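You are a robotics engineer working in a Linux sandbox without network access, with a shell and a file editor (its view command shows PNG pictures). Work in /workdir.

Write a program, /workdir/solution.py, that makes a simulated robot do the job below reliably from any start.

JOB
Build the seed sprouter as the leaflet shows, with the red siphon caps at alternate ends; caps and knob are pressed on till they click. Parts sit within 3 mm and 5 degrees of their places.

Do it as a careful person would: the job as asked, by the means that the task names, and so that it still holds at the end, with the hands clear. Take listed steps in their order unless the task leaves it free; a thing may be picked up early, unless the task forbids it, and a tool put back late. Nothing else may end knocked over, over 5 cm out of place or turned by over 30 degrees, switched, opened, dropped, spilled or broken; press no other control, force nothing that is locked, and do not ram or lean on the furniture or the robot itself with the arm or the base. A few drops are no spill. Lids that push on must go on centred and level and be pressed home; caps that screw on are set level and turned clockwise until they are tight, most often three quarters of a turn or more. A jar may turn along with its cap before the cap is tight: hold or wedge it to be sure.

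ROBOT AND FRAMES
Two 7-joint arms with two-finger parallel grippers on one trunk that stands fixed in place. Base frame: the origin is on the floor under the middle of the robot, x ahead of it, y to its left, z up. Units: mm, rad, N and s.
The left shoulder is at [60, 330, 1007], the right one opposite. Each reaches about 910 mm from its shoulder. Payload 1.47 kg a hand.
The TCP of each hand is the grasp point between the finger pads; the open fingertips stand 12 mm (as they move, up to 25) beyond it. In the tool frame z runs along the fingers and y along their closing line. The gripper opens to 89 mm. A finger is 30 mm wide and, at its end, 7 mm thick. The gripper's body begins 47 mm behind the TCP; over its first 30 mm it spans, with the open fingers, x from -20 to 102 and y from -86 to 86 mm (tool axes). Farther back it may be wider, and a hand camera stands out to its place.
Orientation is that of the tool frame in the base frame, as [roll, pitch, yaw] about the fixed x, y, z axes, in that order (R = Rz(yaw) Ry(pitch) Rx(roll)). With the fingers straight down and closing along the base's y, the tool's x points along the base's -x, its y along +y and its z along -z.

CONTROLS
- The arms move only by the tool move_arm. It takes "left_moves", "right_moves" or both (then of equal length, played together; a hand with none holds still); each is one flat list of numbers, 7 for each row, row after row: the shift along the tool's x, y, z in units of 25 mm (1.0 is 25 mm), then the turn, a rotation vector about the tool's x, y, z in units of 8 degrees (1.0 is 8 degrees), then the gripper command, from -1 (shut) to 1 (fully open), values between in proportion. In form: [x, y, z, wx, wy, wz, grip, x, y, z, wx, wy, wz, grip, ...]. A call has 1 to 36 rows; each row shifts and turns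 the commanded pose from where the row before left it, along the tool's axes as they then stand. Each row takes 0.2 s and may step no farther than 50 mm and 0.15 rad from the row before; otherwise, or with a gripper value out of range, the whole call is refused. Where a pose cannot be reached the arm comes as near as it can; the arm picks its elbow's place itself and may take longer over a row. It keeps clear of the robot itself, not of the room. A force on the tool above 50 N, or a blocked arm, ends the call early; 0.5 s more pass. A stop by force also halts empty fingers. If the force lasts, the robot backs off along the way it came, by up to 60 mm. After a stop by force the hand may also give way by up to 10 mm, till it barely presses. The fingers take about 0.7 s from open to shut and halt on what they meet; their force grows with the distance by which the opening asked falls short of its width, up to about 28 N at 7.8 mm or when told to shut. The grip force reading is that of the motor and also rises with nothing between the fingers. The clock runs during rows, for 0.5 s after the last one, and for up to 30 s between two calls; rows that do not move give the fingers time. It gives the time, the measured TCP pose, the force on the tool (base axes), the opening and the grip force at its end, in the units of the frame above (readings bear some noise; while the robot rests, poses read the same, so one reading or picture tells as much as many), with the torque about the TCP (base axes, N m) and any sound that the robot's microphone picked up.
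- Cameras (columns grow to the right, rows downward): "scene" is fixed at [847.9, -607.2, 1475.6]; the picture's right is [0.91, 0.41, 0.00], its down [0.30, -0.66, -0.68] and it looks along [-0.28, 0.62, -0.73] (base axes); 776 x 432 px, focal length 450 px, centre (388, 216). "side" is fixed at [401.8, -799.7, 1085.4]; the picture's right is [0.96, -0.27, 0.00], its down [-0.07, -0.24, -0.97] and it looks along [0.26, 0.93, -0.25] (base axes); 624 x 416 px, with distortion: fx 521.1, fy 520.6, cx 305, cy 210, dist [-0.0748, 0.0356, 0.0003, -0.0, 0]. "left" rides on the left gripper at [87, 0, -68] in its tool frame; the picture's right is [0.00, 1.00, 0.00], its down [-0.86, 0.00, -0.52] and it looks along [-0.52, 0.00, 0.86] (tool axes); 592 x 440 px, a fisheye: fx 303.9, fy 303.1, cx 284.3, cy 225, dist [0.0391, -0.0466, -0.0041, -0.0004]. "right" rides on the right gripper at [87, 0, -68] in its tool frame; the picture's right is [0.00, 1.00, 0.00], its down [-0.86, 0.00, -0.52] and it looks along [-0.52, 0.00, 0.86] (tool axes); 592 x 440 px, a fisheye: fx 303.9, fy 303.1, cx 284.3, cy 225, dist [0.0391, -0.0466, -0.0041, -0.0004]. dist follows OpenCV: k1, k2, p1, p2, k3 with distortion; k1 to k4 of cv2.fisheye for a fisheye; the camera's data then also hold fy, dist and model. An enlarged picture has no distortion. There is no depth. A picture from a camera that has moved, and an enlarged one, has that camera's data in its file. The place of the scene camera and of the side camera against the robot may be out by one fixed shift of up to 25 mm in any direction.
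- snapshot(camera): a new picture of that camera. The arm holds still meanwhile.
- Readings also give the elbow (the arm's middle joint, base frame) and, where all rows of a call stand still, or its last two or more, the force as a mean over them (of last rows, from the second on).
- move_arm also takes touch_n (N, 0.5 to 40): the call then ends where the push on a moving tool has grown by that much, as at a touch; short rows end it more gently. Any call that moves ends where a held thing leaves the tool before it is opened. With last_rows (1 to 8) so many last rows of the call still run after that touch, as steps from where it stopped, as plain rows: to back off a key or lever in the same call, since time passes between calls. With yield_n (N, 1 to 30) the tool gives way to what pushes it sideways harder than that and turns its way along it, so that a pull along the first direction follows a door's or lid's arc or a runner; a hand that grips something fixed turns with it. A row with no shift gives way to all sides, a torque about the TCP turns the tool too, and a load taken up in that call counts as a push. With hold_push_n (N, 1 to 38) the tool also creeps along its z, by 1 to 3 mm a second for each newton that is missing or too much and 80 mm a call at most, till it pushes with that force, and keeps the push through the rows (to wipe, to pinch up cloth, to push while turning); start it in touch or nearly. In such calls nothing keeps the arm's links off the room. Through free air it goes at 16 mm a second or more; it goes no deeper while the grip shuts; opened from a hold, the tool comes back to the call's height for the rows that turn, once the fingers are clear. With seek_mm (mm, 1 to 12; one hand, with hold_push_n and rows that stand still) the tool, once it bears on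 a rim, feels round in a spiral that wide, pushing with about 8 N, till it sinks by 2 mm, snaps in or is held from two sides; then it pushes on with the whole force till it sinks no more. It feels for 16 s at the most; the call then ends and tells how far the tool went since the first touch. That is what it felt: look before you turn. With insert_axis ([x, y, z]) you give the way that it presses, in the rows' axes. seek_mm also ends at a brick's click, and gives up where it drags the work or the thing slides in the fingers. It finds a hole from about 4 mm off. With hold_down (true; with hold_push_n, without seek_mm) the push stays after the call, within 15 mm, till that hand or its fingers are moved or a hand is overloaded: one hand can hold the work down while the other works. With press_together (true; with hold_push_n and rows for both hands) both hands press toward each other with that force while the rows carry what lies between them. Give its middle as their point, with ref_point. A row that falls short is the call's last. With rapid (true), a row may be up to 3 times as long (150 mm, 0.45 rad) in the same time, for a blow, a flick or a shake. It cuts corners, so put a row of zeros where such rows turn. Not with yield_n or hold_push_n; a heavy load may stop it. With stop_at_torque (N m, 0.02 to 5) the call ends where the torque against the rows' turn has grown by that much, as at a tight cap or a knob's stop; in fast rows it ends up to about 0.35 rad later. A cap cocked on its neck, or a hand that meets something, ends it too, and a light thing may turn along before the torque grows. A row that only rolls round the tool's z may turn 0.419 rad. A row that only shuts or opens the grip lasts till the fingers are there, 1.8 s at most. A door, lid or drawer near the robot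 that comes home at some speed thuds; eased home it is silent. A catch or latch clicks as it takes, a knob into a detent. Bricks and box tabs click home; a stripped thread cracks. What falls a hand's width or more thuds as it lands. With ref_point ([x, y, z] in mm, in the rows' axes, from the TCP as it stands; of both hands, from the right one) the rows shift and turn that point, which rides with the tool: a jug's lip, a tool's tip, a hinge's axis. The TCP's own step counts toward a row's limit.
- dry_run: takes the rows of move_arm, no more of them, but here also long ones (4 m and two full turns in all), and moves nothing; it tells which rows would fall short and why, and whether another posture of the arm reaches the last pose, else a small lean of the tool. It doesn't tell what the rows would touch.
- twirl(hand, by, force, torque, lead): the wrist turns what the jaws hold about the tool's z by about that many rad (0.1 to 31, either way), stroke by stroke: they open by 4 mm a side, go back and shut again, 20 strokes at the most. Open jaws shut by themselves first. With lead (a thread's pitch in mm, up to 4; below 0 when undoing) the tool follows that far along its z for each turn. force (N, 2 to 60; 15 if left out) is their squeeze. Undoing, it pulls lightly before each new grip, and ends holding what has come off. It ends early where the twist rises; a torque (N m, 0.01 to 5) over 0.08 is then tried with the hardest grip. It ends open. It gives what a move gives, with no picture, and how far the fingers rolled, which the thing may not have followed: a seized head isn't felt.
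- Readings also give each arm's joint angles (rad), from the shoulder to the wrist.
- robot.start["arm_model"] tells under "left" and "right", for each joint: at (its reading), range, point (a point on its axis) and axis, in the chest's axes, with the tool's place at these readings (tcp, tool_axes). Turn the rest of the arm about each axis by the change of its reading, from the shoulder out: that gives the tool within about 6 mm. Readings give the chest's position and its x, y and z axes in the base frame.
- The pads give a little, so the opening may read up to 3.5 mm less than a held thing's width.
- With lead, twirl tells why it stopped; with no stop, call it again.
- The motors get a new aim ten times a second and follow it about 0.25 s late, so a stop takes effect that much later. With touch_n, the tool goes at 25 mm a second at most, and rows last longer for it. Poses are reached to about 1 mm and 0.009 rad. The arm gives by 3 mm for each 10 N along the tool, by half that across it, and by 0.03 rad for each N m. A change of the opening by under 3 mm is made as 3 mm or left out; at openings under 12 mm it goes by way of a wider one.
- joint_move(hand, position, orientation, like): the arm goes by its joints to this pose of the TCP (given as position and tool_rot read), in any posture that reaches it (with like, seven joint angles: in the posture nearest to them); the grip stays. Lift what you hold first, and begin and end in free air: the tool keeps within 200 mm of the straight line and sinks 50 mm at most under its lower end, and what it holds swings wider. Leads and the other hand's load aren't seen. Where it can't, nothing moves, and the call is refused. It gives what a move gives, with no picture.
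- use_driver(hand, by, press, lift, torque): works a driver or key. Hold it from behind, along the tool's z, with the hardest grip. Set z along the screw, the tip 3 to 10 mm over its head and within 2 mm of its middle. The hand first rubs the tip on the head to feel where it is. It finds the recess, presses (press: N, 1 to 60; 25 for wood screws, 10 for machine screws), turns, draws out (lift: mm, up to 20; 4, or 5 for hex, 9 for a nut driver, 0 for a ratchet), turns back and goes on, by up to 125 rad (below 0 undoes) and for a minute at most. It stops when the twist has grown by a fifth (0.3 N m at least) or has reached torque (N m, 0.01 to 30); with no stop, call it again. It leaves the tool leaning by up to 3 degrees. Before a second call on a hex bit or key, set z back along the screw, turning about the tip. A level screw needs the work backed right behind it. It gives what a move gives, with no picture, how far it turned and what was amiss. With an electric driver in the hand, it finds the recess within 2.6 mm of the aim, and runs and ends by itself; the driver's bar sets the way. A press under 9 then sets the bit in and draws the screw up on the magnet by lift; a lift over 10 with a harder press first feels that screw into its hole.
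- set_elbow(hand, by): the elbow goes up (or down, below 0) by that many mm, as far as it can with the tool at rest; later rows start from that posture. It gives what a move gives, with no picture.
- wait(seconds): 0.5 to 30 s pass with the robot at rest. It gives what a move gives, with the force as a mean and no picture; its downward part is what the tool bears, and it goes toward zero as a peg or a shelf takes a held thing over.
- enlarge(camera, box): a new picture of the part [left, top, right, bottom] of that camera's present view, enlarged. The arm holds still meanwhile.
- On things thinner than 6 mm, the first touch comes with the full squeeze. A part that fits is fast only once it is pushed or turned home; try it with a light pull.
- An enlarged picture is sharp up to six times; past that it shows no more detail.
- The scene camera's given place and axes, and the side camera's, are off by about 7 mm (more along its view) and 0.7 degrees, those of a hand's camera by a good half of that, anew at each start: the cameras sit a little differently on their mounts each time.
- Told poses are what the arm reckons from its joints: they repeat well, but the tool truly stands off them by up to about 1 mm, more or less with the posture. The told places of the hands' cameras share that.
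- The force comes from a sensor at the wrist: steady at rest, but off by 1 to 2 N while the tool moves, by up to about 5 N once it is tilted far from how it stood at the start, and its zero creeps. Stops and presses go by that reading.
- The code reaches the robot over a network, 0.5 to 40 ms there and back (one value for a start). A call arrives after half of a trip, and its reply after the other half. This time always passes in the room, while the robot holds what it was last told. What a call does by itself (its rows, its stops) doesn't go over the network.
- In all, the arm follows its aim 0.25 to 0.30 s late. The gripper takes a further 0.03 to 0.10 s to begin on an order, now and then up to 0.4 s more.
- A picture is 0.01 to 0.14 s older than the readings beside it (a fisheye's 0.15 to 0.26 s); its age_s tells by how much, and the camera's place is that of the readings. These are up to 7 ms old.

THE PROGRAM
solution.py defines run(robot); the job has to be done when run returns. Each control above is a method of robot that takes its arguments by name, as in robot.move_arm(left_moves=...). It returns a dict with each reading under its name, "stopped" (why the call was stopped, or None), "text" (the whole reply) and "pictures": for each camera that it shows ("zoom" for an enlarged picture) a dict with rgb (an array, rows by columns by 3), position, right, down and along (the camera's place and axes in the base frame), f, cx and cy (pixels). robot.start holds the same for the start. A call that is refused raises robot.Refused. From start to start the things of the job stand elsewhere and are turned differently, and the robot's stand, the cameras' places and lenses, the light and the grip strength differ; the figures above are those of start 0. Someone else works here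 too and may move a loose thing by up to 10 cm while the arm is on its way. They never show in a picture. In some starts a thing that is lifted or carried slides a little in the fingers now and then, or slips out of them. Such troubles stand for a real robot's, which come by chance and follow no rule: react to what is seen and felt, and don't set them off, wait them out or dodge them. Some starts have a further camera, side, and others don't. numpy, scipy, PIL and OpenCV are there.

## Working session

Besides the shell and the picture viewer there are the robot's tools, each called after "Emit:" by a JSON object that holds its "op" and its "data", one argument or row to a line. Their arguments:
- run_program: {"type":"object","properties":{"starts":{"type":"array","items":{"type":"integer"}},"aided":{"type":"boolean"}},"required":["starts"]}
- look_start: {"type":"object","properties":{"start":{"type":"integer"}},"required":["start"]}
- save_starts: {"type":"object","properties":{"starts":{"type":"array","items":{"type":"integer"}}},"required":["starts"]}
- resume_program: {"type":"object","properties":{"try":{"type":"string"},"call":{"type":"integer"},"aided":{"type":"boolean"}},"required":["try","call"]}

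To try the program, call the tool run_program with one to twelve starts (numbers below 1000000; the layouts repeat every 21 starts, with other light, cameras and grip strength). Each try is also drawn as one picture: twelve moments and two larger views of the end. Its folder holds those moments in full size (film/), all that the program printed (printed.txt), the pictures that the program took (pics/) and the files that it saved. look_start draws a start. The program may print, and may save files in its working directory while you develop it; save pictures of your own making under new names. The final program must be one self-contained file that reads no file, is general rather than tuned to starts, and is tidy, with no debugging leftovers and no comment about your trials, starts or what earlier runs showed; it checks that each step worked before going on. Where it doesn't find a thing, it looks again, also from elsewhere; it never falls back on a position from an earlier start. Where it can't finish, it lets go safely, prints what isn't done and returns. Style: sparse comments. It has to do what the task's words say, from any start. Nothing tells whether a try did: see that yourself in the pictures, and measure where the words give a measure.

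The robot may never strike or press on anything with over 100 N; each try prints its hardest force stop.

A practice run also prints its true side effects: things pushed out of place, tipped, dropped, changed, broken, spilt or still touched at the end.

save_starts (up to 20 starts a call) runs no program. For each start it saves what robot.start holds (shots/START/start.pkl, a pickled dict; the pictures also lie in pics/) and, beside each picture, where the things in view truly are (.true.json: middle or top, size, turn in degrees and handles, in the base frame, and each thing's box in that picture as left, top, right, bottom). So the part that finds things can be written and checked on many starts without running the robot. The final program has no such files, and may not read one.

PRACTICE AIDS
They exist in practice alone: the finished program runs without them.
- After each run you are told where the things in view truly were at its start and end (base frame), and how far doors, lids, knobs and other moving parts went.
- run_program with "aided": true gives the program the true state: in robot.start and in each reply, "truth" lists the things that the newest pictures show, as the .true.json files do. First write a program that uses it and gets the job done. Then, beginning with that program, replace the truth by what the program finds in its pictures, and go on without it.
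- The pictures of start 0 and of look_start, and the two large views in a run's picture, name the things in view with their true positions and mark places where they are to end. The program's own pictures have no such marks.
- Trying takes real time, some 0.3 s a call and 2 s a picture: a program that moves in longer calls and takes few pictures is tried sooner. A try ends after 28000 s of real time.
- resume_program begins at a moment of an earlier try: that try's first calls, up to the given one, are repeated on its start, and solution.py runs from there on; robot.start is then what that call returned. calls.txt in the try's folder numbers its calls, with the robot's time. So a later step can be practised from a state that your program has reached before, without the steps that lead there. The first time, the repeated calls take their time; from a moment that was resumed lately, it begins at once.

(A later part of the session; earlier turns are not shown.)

```bash
cd /workdir; cat dev/g_job.py
```

```text
# The job.

OVERLOOKS = np.array([(-110, -340), (-10, -220), (-110, -80), (-110, 80), (0, 200), (-110, 340), (0, 450)])
DITHER = ((0, 0, 0), (0, 0, 0), (1.3, 0, 0), (-1.3, 0, 0), (0, 1.3, 0), (0, -1.3, 0))
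SLIDES = ((-5, 0, 0), (5, 0, 0), (-5, 0, 5), (0, 0, 5), (5, 0, 5))
GOOD_FIT, LIFT = 0.28, 15.0


class Job:
    def __init__(self, robot):
        self.robot = robot
        self.arms = [Arm(robot, "right"), Arm(robot, "left")]
        self.scene = Scene()
        self.done = []
        self.doubtful = []

    # Moving.

    def go(self, arm, T):
        if not arm.load and arm.gap > arm.opening + 20:
            arm.grip(arm.opening)
        way = self.scene.route(arm, T) if self.scene.board is not None else arm.sweep(arm.aim, T)
        if arm.follow(way):
            raise Trouble(f"the {arm.name} hand was stopped on its way")

    def go_home(self, arm):
        if np.linalg.norm(arm.aim[:3, 3] - arm.home[:3, 3]) > 20:
            try:
                self.go(arm, arm.home)
            except Trouble:
                if arm.stopped or arm.tcp[2, 3] < self.scene.skyline() + 70:
                    raise
                arm.unwind()
        if arm.skew.max() > 0.5:
            arm.unwind()

    def travel(self, arm, T):
        for other in self.arms:
            if other is not arm or arm.skew[[0, 2]].max() > 1.5 and not arm.load:
                self.go_home(other)
        self.go(arm, T)

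    def clear_pose(self, arm, *poses):
        """The pose nearest above one of those given in which the hand is in reach and well clear of things."""
        for T, rise in itertools.product(poses, range(0, 250, 10)):
            P = arm.within_reach(raised(T, rise))
            if arm.strain(P) < 1 and gaps(arm.volume(P), self.scene.obstacles(arm.load)).min() > 10:
                return P
        raise Trouble("there is no place to look from")

    def other(self, arm):
        return self.arms[arm is self.arms[0]]

    def nearer_arm(self, xy):
        return min(self.arms, key=lambda arm: np.linalg.norm(arm.shoulder[:2] - xy))

    # Looking.

    def overlook(self, xy):
        arm = self.nearer_arm(xy)
        R = hand_down(180, 31)
        arm.opening = OPEN
        self.travel(arm, arm.within_reach(pose((*xy, 1130) - R @ arm.mount[:3, 3], R)))
        if not arm.calibrated:
            arm.calibrated = arm.calibrate()
        return arm.look()

    def survey(self):
        """Looks the table over, twice if need be, and finds the stack and the parts that are still to be fitted."""
        scene, views = self.scene, []
        wanted = Counter([BASIN, *ORDER]) - Counter(self.done)
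        if scene.board is None:
            for arm in self.arms:
                self.go_home(arm)
            views = [self.overlook((600, 300)), self.overlook((600, -200))]
            scene.board = find_board(views)
        for places in (OVERLOOKS, OVERLOOKS[::-1] * (-1, 1) - (110, 70)):
            for x, y in places:
                xy = apply(scene.board, (x, y, 0))[:2]
                if all(np.linalg.norm(view.eye[:2] - xy) > 60 for view in views):
                    views.append(self.overlook(xy))
            if scene.stack:
                scene.top = find_stack(views, scene.stack[-1], scene.top)
            cloth = find_cloth(views, scene.board)
            found = find_parts(views, scene.board, cloth, wanted, scene.stack_box() if scene.stack else None)
            if scene.stack:
                kind = ORDER[len(self.done) - 1]
                found = find_fallen(views, kind, scene.top, scene.seats(kind)[0][2, 3], scene.stack_boxes()[1:]) + found
            if not wanted - Counter(fit.shape.kind for fit in found):
                break
        found.sort(key=lambda fit: (sum(np.linalg.norm(fit.pose[:2, 3] - xy) < 12 for xy in self.doubtful), -fit.score))
        scene.cloth = GRID[cloth]
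        scene.loose = [Part(fit.shape, fit.pose) for kind, count in wanted.items()
                       for fit in [fit for fit in found if fit.shape.kind is kind][:count]]
        note("survey", scene.board[:3, 3], [(f.shape.name, f.pose[:3, 3].round(), f.score) for f in found])  #dbg
        if not scene.holders:
            scene.holders = [(at_height(part.pose, scene.ground + 4), np.array([6.0, 38, 4]))
                             for part in scene.loose if part.shape is DIVIDER]

    def ground(self, arm):
        """The board's height as this arm knows it, and how uncertain that is."""
        if arm.ground is None:
            return self.scene.ground, 1.3 if self.scene.stack else 2.5
        return arm.ground, 0.4

    def refit(self, arm, part, view):
        """Measures a loose part in a close picture."""
        shape, (ground, doubt) = part.shape, self.ground(arm)
        boxes = self.scene.loose_boxes(part) + self.scene.stack_boxes()
        if abs(part.pose[2, 3] - ground) > 7 or self.scene.carrier(part):
            ground, doubt = part.pose[2, 3], 3
        if shape.round and not part.known:
            fit = fit_round(view, shape.kind, part.pose[:2, 3], ground, doubt, boxes)
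        elif tilt_of(part.pose) > 5 and not shape.round or self.scene.astray(part):
            fit = Fit([view], shape, part.pose, spread(8, 5, 4, 5), CLOSE, boxes)
        else:
            trust = spread(8, doubt, 0.5, 5 if len(shape.turns) < 3 else 0.5)
            fit = Fit([view], shape, flat(*part.pose[:2, 3], ground, yaw_of(part.pose)), trust, CLOSE, boxes)
        if fit.score < 0.6 and not (shape.round or shape is DIVIDER or part.known):
            fit = max(fit, fit_leaning([view], shape, part.pose, boxes, CLOSE), key=lambda fit: fit.score)
        note("refit", shape.name, fit.shape.kind.ways.index(fit.shape), fit.score, fit.count, fit.pose[:3, 3], offset(part.pose, fit.pose) * DEG, view=view, fit=fit)  #dbg
        if fit.score < (GOOD_FIT if shape.round or shape is DIVIDER else 0.43):
            self.doubtful.append(part.pose[:2, 3])
            raise Trouble(f"the {shape.name} is not where it was seen")
        part.shape, part.pose = fit.shape, fit.pose
        if shape is TRAY and not part.known:
            sign = post_end(view, part.pose)
            note("post", sign)  #dbg
            part.known = abs(sign) > 0.12
            if sign < 0:
                part.pose = part.pose @ flat(0, 0, 0, np.pi)
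        else:
            part.known = True

    def inspect(self, arm, part, R, aside=0.0):
        """Looks at a loose part from close by, with the hand's axes at R; at a stray divider from the side."""
        shape = part.shape
        top = part.centre + UP * shape.height / 2
        distance = 60 if shape.round else 85 if shape is DIVIDER else 125
        arm.opening = shape.opening if shape.round else 60 if shape is DIVIDER else OPEN
        sideways = 60 * self.scene.astray(part) * np.sign(R[:, 1] @ (top - arm.shoulder))
        back = aside + 12 * (not shape.round), sideways, distance
        self.travel(arm, self.clear_pose(arm, *(pose(top - axes @ back, axes) for axes in (R, hand_down(180, 20)))))
        self.refit(arm, part, arm.look(shape.corners(part.pose), 14))

    def look_at_stack(self, arm, near):
        """A picture from a place near a pose from which the stack's top shows past the load."""
        scene = self.scene
        rim = apply(scene.top, np.c_[outline(68, 48, 0, 0, 8, 6), np.full(28, scene.stack[-1].height)])
        best = -1, None
        for x, y, z in itertools.product((0, -40, -80, 40), (0, -60, 60, -120, 120), (0, 40)):
            T = raised(shifted(near, unit(near[:3, :2].T * (1, 1, 0)).T @ (x, y)), z)
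            safe = not arm.load or not (x or y) or scene.over_board(T @ arm.held, 30)
            if safe and arm.strain(T) < 0.97 and gaps(arm.volume(T), scene.obstacles(arm.load)).min() > 8:
                view = arm.view(arm.lens, T)
                seen = view.shows(view.project(rim), 25) & ~view.hidden(rim, view.hand)
                best = max(best, (seen.mean() - np.linalg.norm((x, y, z)) / 400, T), key=lambda option: option[0])
        self.travel(arm, near if best[1] is None else best[1])
        return arm.look(rim, 10)

    def fit_top(self, arm, view):
        scene, (ground, doubt) = self.scene, self.ground(arm)
        guess = flat(*scene.top[:2, 3], ground + scene.stack_height(), yaw_of(scene.top))
        fit = Fit([view], scene.stack[-1], guess, spread(5, doubt + 0.3, 0.3, 3), CLOSE[1:])
        note("stack", scene.stack[-1].name, fit.score, fit.count, fit.pose[:3, 3], offset(scene.top, fit.pose) * DEG, view=view, fit=fit)  #dbg
        if fit.score > 0.4:
            scene.top = flat(*fit.pose[:3, 3], yaw_of(fit.pose))
            if arm.axis is None or np.linalg.norm(arm.axis - scene.top[:2, 3]) > 6:
                arm.axis = scene.top[:2, 3] - scene.lean
            scene.lean = scene.top[:2, 3] - arm.axis
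        return fit.score > 0.4

    def measure_load(self, arm, suspicious=False):
        """Measures how the held part sits between the pads; a small slide needs clear evidence."""
        shape = arm.load.shape
        if not arm.holds(shape):
            raise Trouble(f"the {shape.name} slipped out of the fingers")
        guess, small = arm.tcp @ arm.held, shape.half[0] < 20
        view = arm.look(shape.corners(guess), 6) if small else arm.look()
        view.hand = hand_boxes(arm.tcp, shape.width - 1)
        pinch = pose((0, 0, 7 - TIP)) @ arm.held
        firm, loose = (seen_from(pinch, np.diag(np.r_[x, 0.4, z, np.radians([0.7, pitch, 0.7])] ** -2.0))
                       for x, z, pitch in ((0.7, 0.3, 0.8), (4, 4, 9)))
        # In the shade of the pads a small part shows its outline, but not its colour.
        model = copy.copy(shape)
        model.colour = "any" if shape.round else shape.colour
        moved = [Fit([view], model, guess, loose, (10, 7, 5, 3, 1.5, 1))]
        moved += [Fit([view], model, guess, loose, (6, 4, 2, 1.5, 1), start=arm.tcp @ pose(slide) @ arm.held, tries=40)
                  for slide in SLIDES if small]
        fits = Fit([view], model, guess, firm, (2, 1.5, 1)), max(moved, key=lambda fit: fit.merit)
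        for fit in fits: note("load", shape.name, fit.score, fit.merit, fit.count, arm.gap, offset(np.eye(4), pose((0, 0, 7 - TIP)) @ inv(arm.tcp) @ fit.pose @ inv(arm.held) @ pose((0, 0, TIP - 7))) * DEG, view=view, fit=fit)  #dbg
        if shape.kind is not DIVIDER and max(fit.score for fit in fits) < 0.22:
            raise Trouble(f"the {shape.name} is not held as planned")
        slid = fits[1].merit > fits[0].merit * (1 if suspicious else 1.2) + 2
        if slid: note("SLID")  #dbg
        arm.held = inv(arm.tcp) @ fits[int(slid)].pose

    # Taking up and putting down.

    def grasp(self, arm, part, G):
        """Pinches a part with the tool at G in its frame, and lifts it.

        Beside a low part the fingers feel for the ground; beside cloth they creep in from the free side.
        """
        scene, shape, rise = self.scene, part.shape, 30
        note("take", shape.name, arm.name, 180 - tilt_of(part.pose @ G), (part.pose @ G)[:3, 3])  #dbg
        along = unit((part.pose @ G)[:3, 0] * (1, 1, 0))
        aside = 16 * along * np.sign(along @ scene.off_cloth(part))
        arm.opening = shape.width + 8 if aside.any() else shape.opening
        self.travel(arm, shifted(part.pose @ G, aside + UP * rise))
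        view = arm.look() if shape.half[0] > 20 else arm.look(shape.corners(part.pose), 6)
        self.refit(arm, part, view)
        T = part.pose @ G
        arm.align(shifted(T, aside + UP * rise), 0.8)
        low = shape.round or shape in (LID, FLAT_DIVIDER)
        if arm.lower(rise - 8 * low, 6, 5):
            raise Trouble(f"the fingers did not come down beside the {shape.name}")
        if shape is FLAT_DIVIDER:
            arm.lower(18, 3, 1.5)
            arm.shift(-UP * 2.5)
        elif low:
            depth = lowest_tip(T) - part.pose[2, 3] - (LID.height if shape is LID else 0)
            if not arm.lower(depth + 19, 3, 1.5):
                raise Trouble(f"the {shape.name} does not rest where it seemed to")
            felt = arm.tcp[2, 3] + depth - T[2, 3]
            note("felt", felt, part.pose[2, 3] + felt, arm.force)  #dbg
            if shape is CAP and scene.on_board(part) and abs(felt) < 6:
                arm.ground = part.pose[2, 3] + felt
                self.refit(arm, part, view)
            T = at_height(part.pose @ G, T[2, 3] + felt)
            for share in (1, 0) if aside.any() else (0,):
                arm.align(shifted(T, aside * share), 0.8, step=3)
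        arm.grip(0)
        note("gripped", arm.gap, arm.force, offset(T, arm.tcp) * DEG)  #dbg
        if not arm.holds(shape):
            arm.grip(shape.opening)
            raise Trouble(f"the fingers missed the {shape.name}")
        miss = offset(arm.tcp, part.pose @ G)
        arm.load, arm.held = part, nudge(miss * (1, 0, 1, 0, 1, 0)) @ inv(G)
        if arm.follow([shifted(arm.aim, aside + UP * h) for h in (3, LIFT + 10 * (shape is DIVIDER))], step=10):
            raise Trouble(f"the {shape.name} did not come up")

    def prepare(self, part, targets, regrasp=True):
        """Gets a part ready to be brought to one of the targets; gives the arm, the grasp and the tool's last pose."""
        scene, looked, upright = self.scene, [], regrasp and part.shape.round
        for attempt in range(16):
            effort, plan = (np.inf, None) if part.toppled and upright else scene.plan(part, targets, self.arms)
            arm, G, P, Q = plan or (self.nearer_arm(part.centre[:2]), None, None, None)
            if arm not in looked or not part.known:
                R = (P @ G)[:3, :3] if plan else hand_down(180, 20)
                self.inspect(arm, part, R, 15 * (looked.count(arm) % 3))
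                looked.append(arm)
                continue
            if part.toppled and upright:
                self.tip(part)
                continue
            places = scene.handier_places(part, targets, self.arms, effort) if regrasp and targets and effort > REGRASP else []
            if places:
                self.move(part, places)
                regrasp, looked = False, []
            elif plan:
                return arm, inv(part.pose) @ P @ G, Q @ G
            elif regrasp and self.make_room(part) or self.drag(part, targets):
                looked = []
            else:
                break
        raise Trouble(f"no grasp serves for the {part.shape.name}")

    def placing(self, arm, targets):
        """The handiest of the poses that the held part may take."""
        shape = arm.load.shape
        obstacles = self.scene.obstacles(arm.load)
        poses = [T @ S for T in targets for S in shape.turns]
        costs = [self.scene.effort(arm, T @ inv(arm.held), shape.opening, 45, obstacles) + 0.03 * (i // len(shape.turns))
                 for i, T in enumerate(poses)]
        if min(costs, default=np.inf) == np.inf:
            raise Trouble(f"the {shape.name} can't be set down as it is held")
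        return poses[np.argmin(costs)]

    def let_go(self, arm, rise):
        shape = arm.load.shape
        arm.load = None
        arm.grip(shape.opening)
        arm.shift(UP * rise, step=10)

    def set_down(self, arm, T):
        """Lowers the held part until it touches the board, the tool ending in T, and lets it go."""
        part = arm.load
        arm.align(at_height(T, arm.tcp[2, 3]), 1.0)
        arm.lower(arm.tcp[2, 3] - T[2, 3] + 12)
        if arm.tcp[2, 3] > T[2, 3] + 10:
            self.scene.loose.append(Part(part.shape, T @ arm.held))
            raise Trouble(f"something is in the way of the {part.shape.name}")
        part.pose = arm.tcp @ arm.held
        note("put", part.pose[:3, 3], arm.force)  #dbg
        self.let_go(arm, 35)

    def move(self, part, places, regrasp=False):
        arm, G, _ = self.prepare(part, places, regrasp)
        self.grasp(arm, part, G)
        Q = self.placing(arm, places)
        self.travel(arm, raised(Q @ inv(arm.held), LIFT))
        self.measure_load(arm)
        self.set_down(arm, Q @ inv(arm.held))
        return arm

    def make_room(self, part):
        """Moves the nearest neighbour away from a part; tells whether there was one."""
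        scene, box = self.scene, part.shape.box(part.pose)
        apart = {other: gaps([box], [other.shape.box(other.pose)])[0, 0] for other in scene.loose
                 if other is not part and other.shape is not DIVIDER}
        for other in sorted(apart, key=apart.get):
            places = scene.resting_places(other, self.arms, keep_off=[box]) if apart[other] < 50 else []
            if places and scene.plan(other, places, self.arms)[1]:
                self.move(other, places)
                return True
        return False

    def drag(self, part, targets):
        """Slides a low part, under the shut fingers, to where they can get round it; tells whether that was tried."""
        plan = part.shape not in (*CONTAINERS, DIVIDER) and self.scene.dragging(part, targets, self.arms)
        if plan:
            arm, T, way = plan
            note("drag", arm.name, T[:3, 3], T[:3, 2], way)  #dbg
            arm.opening = 0
            self.travel(arm, raised(T, 25))
            arm.align(raised(T, 25), 1.5)
            arm.lower(35)
            arm.follow([shifted(arm.aim, v) for v in way[1:]], step=5.1, hold_push_n=5)
            arm.aim = raised(arm.tcp, -3)
            arm.shift(UP * 35, step=10)
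            part.pose, part.known = shifted(part.pose, way[-1]), False
        return bool(plan)

    def tip(self, part):
        """Turns a cap or knob that isn't upright by a quarter, or brings it to a place where that can be done."""
        scene = self.scene
        plan = scene.on_board(part) and scene.tipping(part, self.arms)
        if plan:
            arm, A, B = plan
            self.grasp(arm, part, inv(part.pose) @ A)
            self.travel(arm, raised(B, LIFT))
            self.set_down(arm, B)
        else:
            places = (T for T in scene.resting_places(part, self.arms, 24)
                      if scene.without(part).tipping(Part(part.shape, T), self.arms))
            self.move(part, list(itertools.islice(places, 4)))
        part.pose, part.known = flat(*part.centre[:2], scene.ground), False

    def hand_over(self, part):
        """Takes a divider that lies flat by its edges and passes it to the other hand; gives that hand."""
        giver, G, _ = self.prepare(part, [])
        taker = self.other(giver)
        self.grasp(giver, part, G)
        self.measure_load(giver, True)
        A, D, G = self.scene.meeting(giver, taker)
        self.travel(giver, A)
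        taker.opening = DIVIDER.opening + 4
        self.go(taker, A @ D @ G @ pose(-UP * 45))
        guess = giver.tcp @ D
        fit = Fit([taker.look(DIVIDER.corners(guess), 8)], DIVIDER, guess, spread(2, 2, 3, 3), CLOSE[1:],
                  hand_boxes(giver.tcp, giver.gap))
        note("offered", fit.score, fit.count, offset(guess, fit.pose) * DEG, view=taker.look(DIVIDER.corners(guess), 8), fit=fit)  #dbg
        B = (fit.pose if fit.score > GOOD_FIT else guess) @ G
        taker.align(B @ pose(-UP * 20))
        if not giver.holds(FLAT_DIVIDER) or taker.follow([taker.aim @ pose(UP * 20)], step=4, touch_n=5):
            taker.follow([taker.aim @ pose(-UP * 45)], step=10)
            raise Trouble("the divider was not passed on")
        taker.grip(0)
        part.shape, part.pose = DIVIDER, B @ inv(G)
        taker.load, taker.held, giver.load = part, inv(G), None
        giver.grip(FLAT_DIVIDER.opening)
        giver.follow([giver.aim @ pose(-UP * 50)], step=10)
        self.measure_load(taker, True)
        return taker

    # Fitting.

    def insert(self, arm, T, hover):
        """Lowers the held part onto its seat, the tool ending in T; tells whether it went home."""
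        shape = arm.load.shape
        entry = {CAP: 15, DIVIDER: 34, KNOB: 15}.get(shape, 10)
        self.travel(arm, raised(T, hover))
        arm.align(raised(T, hover), 1.0)
        if not arm.holds(shape) or arm.lower(hover - entry, 5, 5):
            return False
        arm.align(raised(T, entry))
        arm.heard = ""

        def seated():
            return arm.tcp[2, 3] - T[2, 3] < (3.5 if shape.round else 2)

        def clicked():
            return "snap" in arm.heard or "click" in arm.heard

        touched = arm.lower(entry + 7, 4, 1.5)
        note("touch", shape.name, arm.tcp[:3, 3] - T[:3, 3], arm.force)  #dbg
        if not (touched and (seated() or arm.press(12 if shape.round else 5, seated))):
            return False
        home = not shape.round or arm.press(34, clicked)
        note("pressed", shape.name, home, arm.tcp[:3, 3] - T[:3, 3], arm.force)  #dbg
        return home

    def fit_on(self, arm, seen):
        """Sets the held part in its place on the stack, which the arm may just have seen; gives that place."""
        scene, shape = self.scene, arm.load.shape
        hover = {CAP: 45, DIVIDER: 48, KNOB: 28}.get(shape, 30)
        for attempt, dither in enumerate(DITHER):
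            Q = self.placing(arm, scene.seats(shape))
            seat, above = inv(scene.top) @ Q, raised(Q @ inv(arm.held), hover)
            if seen and not attempt:
                self.travel(arm, above)
            elif not self.fit_top(arm, self.look_at_stack(arm, above)):
                raise Trouble("the stack is not where it was seen")
            self.measure_load(arm, attempt > 0)
            Q = scene.top @ seat
            T = Q @ inv(arm.held) @ pose(dither)
            if self.insert(arm, T, hover) and arm.holds(shape):
                if shape in (*STACKED, KNOB):
                    plumb = -np.clip(scene.lean, -len(scene.stack), len(scene.stack))
                    note("plumb", plumb)  #dbg
                    Q, scene.lean = shifted(Q, (*plumb, 0)), scene.lean + plumb
                    with contextlib.suppress(Trouble):
                        arm.align(at_height(Q @ inv(arm.held), arm.tcp[2, 3]), 0.4)
                self.let_go(arm, hover)
                return Q
            note("RETRY")  #dbg
            arm.follow([at_height(arm.aim, T[2, 3] + hover)], step=10)
        raise Trouble(f"the {shape.name} does not go home")

    def check(self, arm, part):
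        """Looks whether a part that was let go has stayed on its seat, and notes where it is if not."""
        scene, shape, seat = self.scene, part.shape, part.pose
        before = scene.top, scene.stack
        if shape in STACKED:
            scene.top, scene.stack = seat, [*scene.stack, shape]
            boxes, trust, limit = [], spread(3, 3, 3, 3), 2.8
        else:
            boxes, trust, limit = scene.stack_boxes()[1:], spread(2, 1.5, 1, 1), 4.5
        for rise in (20, 60):
            view = self.look_at_stack(arm, raised(arm.aim, rise))
            fit = Fit([view], shape, seat, trust, CLOSE[2:], boxes)
            note("check", shape.name, fit.score, fit.count, offset(seat, fit.pose) * DEG, view=view, fit=fit)  #dbg
            if fit.score > 0.2 and max(fit.pose[2, 3] - seat[2, 3], tilt_of(fit.pose)) < limit:
                return True
        scene.top, scene.stack = before
        if fit.score < GOOD_FIT:
            raise Trouble(f"the {shape.name} did not stay in its place")
        part.pose = fit.pose
        return False

    # The steps.

    def pick_out(self):
        """Puts caps and knobs that have fallen into other loose parts back on the board."""
        for part in filter(self.scene.carrier, self.scene.loose):
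            self.move(part, self.scene.resting_places(part, self.arms))

    def set_up_basin(self):
        scene = self.scene
        basin = next((part for part in scene.loose if part.shape is BASIN), None)
        if not basin:
            raise Trouble("the drip basin is not in sight")
        site, in_way = scene.building_site(basin, self.arms)
        for part in in_way:
            self.move(part, scene.resting_places(part, self.arms, keep_off=[BASIN.box(site)]))
        arm = self.move(basin, [site], True)
        self.inspect(arm, basin, arm.aim[:3, :3])
        if tilt_of(basin.pose) > 3 or np.linalg.norm(basin.pose[:2, 3] - site[:2, 3]) > 15:
            raise Trouble("the drip basin does not stand in its place")
        scene.loose.remove(basin)
        scene.board = at_height(scene.board, basin.pose[2, 3] - BOARD.height)
        scene.stack, scene.top = [BASIN], flat(*basin.pose[:3, 3], yaw_of(basin.pose))

    def add(self, shape):
        scene = self.scene
        part = next(iter(scene.nearest(shape)), None)
        if not part:
            raise Trouble(f"no {shape.name} is in sight")
        for _ in range(2):
            if part.shape is FLAT_DIVIDER:
                arm, seen = self.hand_over(part), False
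            else:
                arm, G, T = self.prepare(part, scene.seats(shape))
                seen = shape in STACKED and self.fit_top(arm, self.look_at_stack(arm, raised(T, 60)))
                self.grasp(arm, part, G)
            part.pose = self.fit_on(arm, seen)
            scene.loose.remove(part)
            if self.check(arm, part):
                scene.divided = shape in (DIVIDER, CAP)
                return
            scene.loose.append(part)
        raise Trouble(f"the {shape.name} does not stay in its place")

    def put_away(self, arm):
        """Frees a hand of its load, wherever that sits between the fingers, just above the board."""
        with contextlib.suppress(Trouble):
            Q = self.placing(arm, self.scene.resting_places(arm.load, [arm], 12))
            self.travel(arm, raised(Q @ inv(arm.held), 25))
        arm.lower(lowest_tip(arm.tcp) - self.scene.ground + 8)
        self.let_go(arm, 35)

    def free_hands(self):
        for arm in self.arms:
            if arm.gap < 1.2:
                arm.load = None
            with contextlib.suppress(Trouble):
                if arm.aim[2, 3] < 1000:
                    arm.follow([arm.within_reach(raised(arm.aim, 40))], step=10)
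            if arm.load:
                self.put_away(arm)

    def build(self):
        steps = [BASIN, *ORDER]
        failures, known = 0, False
        while len(self.done) < len(steps):
            shape = steps[len(self.done)]
            try:
                if not known:
                    self.free_hands()
                    self.survey()
                known = False
                self.pick_out()
                if shape is BASIN:
                    self.set_up_basin()
                else:
                    self.add(shape)
                self.done.append(shape)
                self.scene.failed, failures, known = [], 0, True
            except (Trouble, self.robot.Refused) as trouble:
                note("TROUBLE", trouble)  #dbg
                print("trouble:", trouble)  #dbg
                self.scene.failed += [arm.aim for arm in self.arms]
                failures += 1
                if failures > 6:
                    left = ", ".join(shape.name for shape in steps[len(self.done):])
                    print(f"Stopped, as {trouble}. Not fitted: {left}.")
                    return

    def withdraw(self):
        for step in (self.free_hands, self.free_hands, *(functools.partial(self.go_home, arm) for arm in self.arms)):
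            with contextlib.suppress(Trouble, self.robot.Refused):
                step()


def run(robot):
    job = Job(robot)
    job.build()
    job.withdraw()
```

```bash
cd /workdir; cat dev/f_plan.py; cat dev/tracer.py
```

```text
# What stands where, and how the hands get to it.

ORDER = [TRAY, DIVIDER, CAP] * 3 + [TANK, LID, KNOB]
REGRASP = 1.3


class Part:
    def __init__(self, shape, T):
        self.shape, self.pose = shape, T
        self.known = False

    @property
    def centre(self):
        return apply(self.pose, self.shape.middle)

    @property
    def toppled(self):
        return self.shape is not self.shape.kind


def tool_on(grip, lean):
    """The tool's pose in a part's frame; a leaning hand holds a small part near the low corner of its pads."""
    x, y, z, yaw, room, _ = grip
    R = hand_down(yaw, lean)
    along = -np.sign(lean) * min(room, abs(lean))
    z += (PAD - abs(along)) * np.sin(np.radians(abs(lean)))
    return pose((x, y, z) - R @ (along, 0, TIP), R)


def tool_round(centre, height, yaw, lean):
    """The tool's pose that pinches the middle of a small part, at a height over the ground, from any side."""
    R, sin, cos = hand_down(yaw, lean), np.sin(np.radians(abs(lean))), np.cos(np.radians(lean))
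    along = np.clip(PAD - (height - 1 - 3 * cos) / (sin + 1e-6), 0, 10)
    depth = (height - 1 - (PAD - along) * sin) / cos
    return pose(centre - R @ (-np.sign(lean) * along, 0, TIP - depth), R)


def lowest_tip(T):
    return apply(T, [(-PAD, 0, TIP), (PAD, 0, TIP)])[:, 2].min()


class Scene:
    def __init__(self):
        self.board = None
        self.loose = []
        self.holders, self.cloth = [], np.zeros((0, 2))
        self.stack, self.top = [], None
        self.divided, self.lean = False, np.zeros(2)
        self.failed = []

    @property
    def ground(self):
        return self.board[2, 3] + BOARD.height

    def without(self, *parts):
        rest = copy.copy(self)
        rest.loose = [part for part in self.loose if part not in parts]
        return rest

    def stack_height(self):
        """How far the underside of the stack's top part is above the board."""
        return sum(shape.height - FOOT for shape in self.stack[:-1])

    def skyline(self):
        """A height that nothing on the board reaches."""
        return -np.inf if self.board is None else self.ground + self.stack_height() + BASIN.height

    def stack_box(self, depth=0.0):
        top = self.stack[-1].height + (PIN_TOP - LID.height) * (self.stack[-1] is LID) - depth
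        below = self.stack_height()
        return self.top @ pose((0, 0, (top - below) / 2)), np.array([68, 48, (top + below) / 2])

    def stack_boxes(self):
        if not self.stack:
            return []
        shape = self.stack[-1]
        if shape is LID:
            return [self.stack_box(PIN_TOP - LID.height + 4)]
        divider = [DIVIDER.box(raised(self.top, FLOOR))] * self.divided
        return [self.stack_box(shape.height), *walls(shape, self.top), *divider]

    def loose_boxes(self, but=None):
        carriers = [self.carrier(part) for part in [*self.loose, but] if part]
        return [box for part in self.loose if part is not but
                for box in (walls(part.shape, part.pose) if part in carriers else [part.shape.box(part.pose)])]

    def carrier(self, part):
        """The loose container, or the lid, that a cap or knob lies in or on."""
        return next((other for other in self.loose if part.shape.round and other.shape in (*CONTAINERS, LID)
                     and (np.abs(apply(inv(other.pose), part.centre)) < other.shape.half - 4)[:2].all()), None)

    def over_board(self, T, margin=0.0):
        return (np.abs(apply(inv(self.board), T[:3, 3])[:2]) < BOARD.half[:2] - margin).all()

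    def on_board(self, part):
        return self.over_board(part.pose) and abs(part.pose[2, 3] - self.ground) < 6 and not self.carrier(part)

    def off_cloth(self, part):
        """The direction away from cloth that a cap or knob lies against; zero where there is none."""
        apart = part.centre[:2] - self.cloth
        distance = np.linalg.norm(apart, axis=1)
        return unit(np.r_[apart[distance < 40].sum(0), 0]) * (part.shape.round and (distance < 22).any())

    def astray(self, part):
        """Whether a part is a divider that stands outside the holders."""
        return part.shape is DIVIDER and all(np.linalg.norm((part.pose - T)[:2, 3]) > 10 for T, _ in self.holders)

    def surfaces(self):
        """The board and the table under it."""
        return [BOARD.box(self.board), (self.board @ pose((250, 0, -50)), np.array([430.0, 900, 50]))]

    def room(self):
        """The leaflet behind the board, and the space beyond the board's ends."""
        leaflet = self.board @ pose((280, 0, 135), rot((0, np.radians(35), 0))), np.array([15.0, 200, 175])
        ends = [(self.board @ pose((0, y, 300)), np.array([500.0, 50, 400])) for y in (-700, 680)]
        return [leaflet, *ends]

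    def obstacles(self, but=None):
        return self.room() + self.stack_boxes() + self.loose_boxes(but)

    def effort(self, arm, T, gap, rise, obstacles):
        """How awkward it is to come down to a tool pose; infinite where it can't be done."""
        strain = max(arm.strain(T), arm.strain(raised(T, rise)))
        if strain >= 1 or gaps(arm.bulk(T), self.surfaces() + self.holders).min() < 5:
            return np.inf
        height = lowest_tip(T) - self.ground
        room = gaps(arm.body(T, gap), obstacles + self.holders * int(height < 8) + self.surfaces()[:int(height < -5)]).min()
        if room < 1:
            return np.inf
        cloth = (self.cloth - apply(T, UP * TIP)[:2]) @ rot(UP * yaw_of(T @ pose(R=hand_down(0))))[:2, :2]
        snag = (np.abs(cloth + (5, 0)) < (PAD + 9, gap / 2 + 10)).all(1).sum() / 25
        again = sum(np.linalg.norm((F - T)[:2, 3]) < 70 and np.abs(F - T)[:3, :3].max() < 0.2 for F in self.failed)
        climb = (at_height(T, z) for z in np.arange(T[2, 3] + rise, self.skyline() + 60, 25))
        hemmed_in = any(gaps(arm.body(arm.within_reach(P), gap), obstacles).min() < 3 for P in climb if arm.strain(P) > 0.97)
        return strain ** 2 + 2 * ramp(room, 12, 0) ** 2 + 0.02 * abs(arm.twist(T) - 3) + snag + 0.6 * again + 2 * hemmed_in

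    def plan(self, part, targets, arms):
        """The effort of the easiest way to bring a part to one of the targets, and the way: arm, grasp and both poses."""
        shape, obstacles = part.shape, self.obstacles(part)
        best = np.inf, None
        for lean, arm, grip in itertools.product(shape.leans, arms, shape.grips):
            G = tool_on(grip, lean)
            cost = shape.leans[lean] + grip[-1]
            choice = []
            for poses, rise in (([part.pose], 45), (targets or [part.pose], 50)):
                if cost < best[0]:
                    poses = [T @ S for T in poses for S in shape.turns]
                    costs = [self.effort(arm, T @ G, shape.opening, rise, obstacles) for T in poses]
                    cost += min(costs)
                    choice.append(poses[np.argmin(costs)])
            if cost < best[0]:
                best = cost, (arm, G, *choice)
        return best

    def route(self, arm, B):
        """The lowest way to B on which the hand and its load stay in reach and clear of things."""
        A = arm.aim
        obstacles = self.obstacles(arm.load) + self.holders + [(raised(T, -8), half) for T, half in self.surfaces()]

        def room(T):
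            return gaps(arm.volume(T), obstacles).min() if arm.strain(T) < 1 else -np.inf

        def lowest(T, floor):
            heights = floor + np.arange(0, 300, 10)
            return next((z for z in heights if room(arm.within_reach(at_height(T, z))) > 18), floor)

        straight = [A, *arm.sweep(A, B)]
        ends = min(room(A), room(B))
        best = min(0.5, ends - 1), None
        for rise in (0, None, 40, 100, 170, 240):
            way = straight[1:]
            if rise is not None:
                heights = [lowest(T, rise + (min(A[2, 3], B[2, 3]) if arm.load else T[2, 3])) for T in straight[1:-1]]
                heights = maximum_filter1d([A[2, 3], *heights, B[2, 3]], 3)
                climb, descent = ([(T, z) for z in np.arange(T[2, 3] + 40, top - 20, 40)]
                                  for T, top in ((A, heights[0]), (B, heights[-1])))
                way = [arm.within_reach(at_height(T, z)) for T, z in [*climb, *zip(straight, heights), *descent[::-1]]] + [B]
            steps = [(P, Q) for P, Q in zip([A, *way], way) if np.abs(P - Q).max() > 1e-6]
            way = [Q for _, Q in steps]
            least = min((room(T) for P, Q in steps for T in between(P, Q, 18)), default=ends)
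            if least >= min(12, ends - 1):
                return way
            best = max(best, (least, way), key=lambda option: option[0])
        if not best[1]:
            self.failed.append(B)
            raise Trouble("there is no clear way for the hand")
        return best[1]

    def free_places(self, shape, yaws, but=None):
        """Poses all over the board, with the distance from each to the fixed things and to every loose part."""
        places = [at_height(self.board @ flat(x, y, 0, yaw), self.ground) for yaw in yaws
                  for y in np.arange(-330, 331, 10) for x in np.arange(-145, 140, 5 if shape in CONTAINERS else 10)]
        extent = np.abs(np.array([inv(self.board)[:3, :3] @ T[:3, :3] for T in places])) @ shape.half
        inside = np.abs(apply(inv(self.board), [T[:3, 3] for T in places]))[:, 0] + extent[:, 0] < BOARD.half[0] - 4
        places = [T for T, ok in zip(places, inside) if ok]
        boxes = [shape.box(T) for T in places]
        fixed = gaps(boxes, self.room() + self.holders + ([self.stack_box()] if self.stack else [])).min(1)
        return places, fixed, {part: gaps(boxes, [part.shape.box(part.pose)])[:, 0] for part in self.loose if part is not but}

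    def seats(self, shape):
        """The poses in which a part belongs on the stack. A tray goes on the one below end for end."""
        below = self.stack[-1]
        if shape is CAP:
            return [self.top @ flat(*POST[:2], FLOOR - 0.6)]
        if shape in (DIVIDER, KNOB):
            return [self.top @ flat(0, 0, FLOOR if shape is DIVIDER else LID.height)]
        return [self.top @ S @ flat(0, 0, below.height - FOOT, np.pi) for S in below.turns]

    def nearest(self, shape):
        parts = [part for part in self.loose if part.shape.kind is shape]
        return sorted(parts, key=lambda part: np.linalg.norm(part.pose[:2, 3] - self.top[:2, 3]))

    def rehearse(self, site, gone, arms):
        """The effort of the whole build at a site."""
        trial = self.without(*gone)
        trial.stack, trial.top = [BASIN], site
        total = 0
        for shape in ORDER:
            for part in trial.nearest(shape)[:1]:
                total += min(trial.plan(part, trial.seats(shape), arms)[0], 3)
                trial.loose.remove(part)
            if shape in STACKED:
                trial.top, trial.stack = trial.seats(shape)[0], [*trial.stack, shape]
        return total

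    def building_site(self, basin, arms):
        """A place for the basin that both arms reach, and the small parts that are in its way."""
        places, fixed, apart = self.free_places(BASIN, np.radians([90, 60, 120, 0]), basin)
        xy = np.array([T[:2, 3] for T in places])
        reach = np.max([np.linalg.norm(xy - arm.shoulder[:2], axis=1) for arm in arms], 0)
        cost = (np.maximum(reach - 620, 0) / 70) ** 3 + 0.5 * np.abs([T[0, 0] for T in places]) + 5 * ramp(fixed, 40, 15)
        near = {part: gap < (45 if part.shape is KNOB else 32) for part, gap in apart.items() if part.shape.round}
        for part, gap in apart.items():
            if part in near:
                cost += np.where(near[part], 1.2, 0.3 * ramp(gap, 70, 30))
            else:
                cost += 3 * ramp(gap, 35, 10) + 100 * (gap < 10)
        options = []
        for i in cheapest(cost, xy, 5):
            in_way = [part for part in near if near[part][i]]
            options.append((cost[i] + 0.5 * self.rehearse(places[i], [basin, *in_way], arms), places[i], in_way))
        return min(options, key=lambda option: option[0])[1:]

    def resting_places(self, part, arms, count=3, keep_off=()):
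        """Free places on the board where a part can be put down and taken up again, the handiest first."""
        shape = part.shape
        places, fixed, apart = self.free_places(shape, np.arange(0, TURN / len(shape.turns) - 0.01, TURN / 8), part)
        xy = np.array([T[:2, 3] for T in places])
        reach = np.min([np.linalg.norm(xy - arm.shoulder[:2], axis=1) for arm in arms], 0)
        gap = np.min([fixed, *apart.values()], 0)
        cost = ramp(reach, 570, 720) * 3 + 3 * ramp(gap, 45, 10) + np.linalg.norm(xy - part.pose[:2, 3], axis=1) / 300
        cost += 3 * ramp(BOARD.half[0] - np.abs(apply(inv(self.board), [T[:3, 3] for T in places])[:, 0]), 60, 15)
        for box in [*keep_off, *([self.stack_box()] if self.stack else [])]:
            cost += 5 * ramp(gaps([shape.box(T) for T in places], [box])[:, 0], 70, 30)
        cost[gap < 8] = np.inf
        return [places[i] for i in cheapest(cost, np.c_[xy, [40 * yaw_of(T) for T in places]], count)]

    def handier_places(self, part, targets, arms, effort):
        """Places from which a part is brought to the targets with much less than the given effort."""
        places = self.resting_places(part, arms, 14)
        costs = [self.without(part).plan(Part(part.shape, T), targets, arms)[0] for T in places]
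        return [T for T, cost in zip(places, costs) if cost < min(effort - REGRASP, min(costs) + 0.6)]

    def tipping(self, part, arms):
        """An arm and the tool's poses to take up a toppled cap or knob and to set it down turned toward upright."""
        shape, obstacles, centre = part.shape, self.obstacles(part), part.centre
        inverted = len(shape.turns) > 1
        places = [T[:3, 3] + shape.middle for T in self.without(part).resting_places(Part(shape.kind, part.pose), arms, 8)]
        best = 8, None
        for arm, (first, last) in itertools.product(arms, ((47, -28), (-28, 47))):
            yaws = range(0, 360, 15) if inverted else [np.degrees(yaw_of(part.pose)) + 180 * (first < last)]
            takes = [tool_round(centre, shape.half[2], yaw, first) for yaw in yaws]
            costs = [self.effort(arm, A, shape.opening, 45, obstacles) for A in takes]
            A = takes[np.argmin(costs)]
            for place, yaw in itertools.product(places if min(costs) < best[0] else [], range(0, 360, 30)):
                B = pose(place, hand_down(yaw, last)) @ pose(-apply(inv(A), centre))
                B = raised(B, max(0, self.ground - lowest_tip(B)))
                ends = [B, tool_round(place, shape.half[0], yaw, first)] if inverted else [B]
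                cost = min(costs) + sum(self.effort(arm, T, shape.opening, 45, obstacles) for T in ends)
                if cost < best[0]:
                    best = cost, (arm, A, B)
        return best[1]

    def slides(self, part):
        """The shortest ways, as lists of shifts, on which a part can slide over the board to the places round it."""
        in_way = self.obstacles(part) + self.holders
        least = np.minimum(gaps([part.shape.box(part.pose)], in_way), 4) - 1
        axes = rot(UP * yaw_of(part.pose))[:, :2] * 10
        ways, cells = {(0, 0): [np.zeros(3)]}, [(0, 0)]
        for i, j in cells:
            for cell in ((i + 1, j), (i - 1, j), (i, j + 1), (i, j - 1)):
                T = shifted(part.pose, axes @ cell)
                if cell not in ways and len(ways[i, j]) < 17 and self.over_board(T, 25):
                    if (gaps([part.shape.box(T)], in_way) > least).all():
                        ways[cell] = [*ways[i, j], axes @ cell]
                        cells.append(cell)
        return [ways[i, j] for i, j in cells[1:] if i % 2 == j % 2 == 0]

    def dragging(self, part, targets, arms):
        """An arm, its pose with the fingertips on a part, and the shifts that bring the part to where it can be taken."""
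        shape, rest = part.shape, self.without(part)
        obstacles = self.obstacles(part)
        top = pose(apply(part.pose, UP * shape.height))
        hands = [(arm, top @ tool_on((0, 0, 0, yaw, PAD, 0), lean), cost)
                 for arm in arms for yaw in range(0, 360, 30) for lean, cost in LEANS.items()]
        hands = [(arm, T, cost + self.effort(arm, T, 0, 45, obstacles)) for arm, T, cost in hands]
        best = np.inf, None
        for way in self.slides(part):
            there = len(way) / 5
            if there < best[0]:
                there += rest.plan(Part(shape, shifted(part.pose, way[-1])), targets, arms)[0]
            for arm, T, cost in hands:
                if there + cost / 3 < best[0]:
                    cost += max(self.effort(arm, shifted(T, v), 0, 45, obstacles) for v in way[2::2])
                    best = min(best, (there + cost / 3, (arm, T, way)), key=lambda option: option[0])
        return best[1]

    def meeting(self, giver, taker):
        """The tools' poses in which one hand takes by its faces a divider that the other holds by its edges."""
        obstacles = self.obstacles(giver.load) + self.surfaces()
        held = giver.held @ FLAT_DIVIDER.frame @ pose(DIVIDER.middle)
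        ways = [held @ pose(R=np.diag(signs)) @ pose(-DIVIDER.middle) for signs in ((1, 1, 1), (-1, 1, -1), (1, -1, -1), (-1, -1, 1))]
        grasps = [(D, tool_on(grip, lean), lean) for D in ways for grip in DIVIDER.grips[1:] for lean in (0, -16, 16)]
        best = np.inf, None
        for x, y, z, yaw in itertools.product((590, 650), range(-200, 201, 100), range(100, 301, 50), (150, 180, 210)):
            A = pose((x, y, self.ground + z), hand_down(yaw) @ rot((-giver.side * np.pi / 4, 0, 0)))
            for D, G, lean in grasps:
                B = A @ D @ G
                poses = [(arm, T @ pose(-UP * back)) for arm, T in ((giver, A), (taker, B)) for back in (0, 50)]
                strain = max(arm.strain(T) for arm, T in poses)
                cost = strain + z / 400 + abs(y) / 1000 + abs(yaw - 180) / 300 + abs(lean) / 50
                if cost < best[0] and strain < 0.9 and B[2, 2] < 0:
                    hands = giver.body(A, 40), taker.body(B, 20)
                    if gaps(*hands).min() > 3 and gaps(hands[0] + hands[1], obstacles).min() > 25:
                        best = cost, (A, D, G)
        if not best[1]:
            raise Trouble("the hands can't meet")
        return best[1]


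def cheapest(cost, where, count):
    """The indices of the lowest costs at places that lie apart."""
    cost, best = cost.copy(), []
    while len(best) < count and cost.min() < np.inf:
        best.append(np.argmin(cost))
        cost[np.linalg.norm(where - where[best[-1]], axis=1) < 28] = np.inf
    return best


# ---- development tracer ----
import pickle as _pickle, time as _time, traceback as _tb
DEG = np.array([1, 1, 1, 57.3, 57.3, 57.3])
_LOG = {"calls": [], "notes": [], "fits": []}


def _fmt(a):
    if isinstance(a, np.ndarray):
        return "[" + " ".join("%.1f" % x for x in a.ravel()) + "]"
    if isinstance(a, (float, np.floating)):
        return "%.2f" % a
    if isinstance(a, dict):
        return "{" + ", ".join("%s: %s" % (k, _fmt(v)) for k, v in a.items()) + "}"
    if isinstance(a, (list, tuple)):
        return "(" + " ".join(map(_fmt, a)) + ")"
    return str(a)


def note(*a, view=None, fit=None, shape=None):
    line = "%d " % len(_LOG["calls"]) + " ".join(map(_fmt, a))
    if view is not None:
        line += " <%d>" % len(_LOG["fits"])
        _LOG["fits"].append(dict(call=view.picture.get("_call"), camera=view.camera, hand=view.hand, pose=fit.pose, balance=view.balance,
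                                 shape=fit.shape.name, way=[w.start is fit.shape.start for w in fit.shape.kind.ways].index(True), line=line, edges=fit.edges, support=fit.support))
    _LOG["notes"].append(line)


class _Spy:
    def __init__(self, robot):
        self._robot, self.start, self.Refused = robot, robot.start, robot.Refused
        _LOG["start"] = robot.start

    def __getattr__(self, name):
        def call(**kw):
            try:
                reply = getattr(self._robot, name)(**kw)
            except self.Refused as e:
                _LOG["calls"].append((name, kw, {"refused": str(e)}))
                note("REFUSED", str(e))
                raise
            kept = dict(reply)
            kept["pictures"] = {k: {**p, "rgb": cv2.imencode(".png", p["rgb"])[1]} for k, p in (reply.get("pictures") or {}).items()}
            for p in (reply.get("pictures") or {}).values():
                p["_call"] = len(_LOG["calls"])
            _LOG["calls"].append((name, kw, kept))
            return reply
        return call


_run = run


def run(robot):
    t0 = _time.process_time()
    try:
        _run(_Spy(robot))
    except Exception:
        note("CRASH", _tb.format_exc())
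        print(_tb.format_exc()[-600:])
    print("calls", len(_LOG["calls"]), "pictures", sum(c[0] in ("snapshot", "enlarge") for c in _LOG["calls"]),
          "cpu %.0f" % (_time.process_time() - t0))
    open("notes.txt", "w").write("\n".join(_LOG["notes"]) + "\n")
    _pickle.dump(_LOG, open("log.pkl", "wb"))


def _resumed(robot, folder, call, done):
    "A job in the state of an earlier try; development only."
    L = _pickle.load(open(f"/workdir/runs/{folder}/log.pkl", "rb"))
    now, robot.start = robot.start, L["start"]
    _LOG["start"] = L["start"]
    job = Job(robot)
    for arm in job.arms:
        arm.read(now)
        arm.aim, arm.opening = arm.tcp, arm.gap if arm.gap > 1 else 0
    job.done = [BASIN, *ORDER][:done]
    scene = job.scene
    scene.stack = [s for s in job.done if s in (BASIN, *STACKED)]
    scene.divided = bool(done) and job.done[-1] in (DIVIDER, CAP)
    truths = [t for c in L["calls"][:call] for t in c[2].get("truth", [])]
    basin = [t for t in truths if t["name"] == "drip basin"][-1]
    z = 756 + scene.stack_height()
    if done:
        top = [t for t in truths if abs(t.get("foot_top_z", [0])[0] - z) < 3 and np.hypot(*np.subtract(t["centre"], basin["centre"])[:2]) < 8
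               and t["size"][0] > 100][-1]
        scene.top = flat(*top["centre"][:2], z, np.radians(top["yaw"]))
    firsts = {tuple(t["centre"]): t for c in L["calls"][:25] for t in c[2].get("truth", []) if t["name"] == "divider"}
    scene.holders = [(flat(*t["centre"][:2], 760, np.radians(t["yaw"])), np.array([6.0, 38, 4])) for t in firsts.values()]
    return job
```

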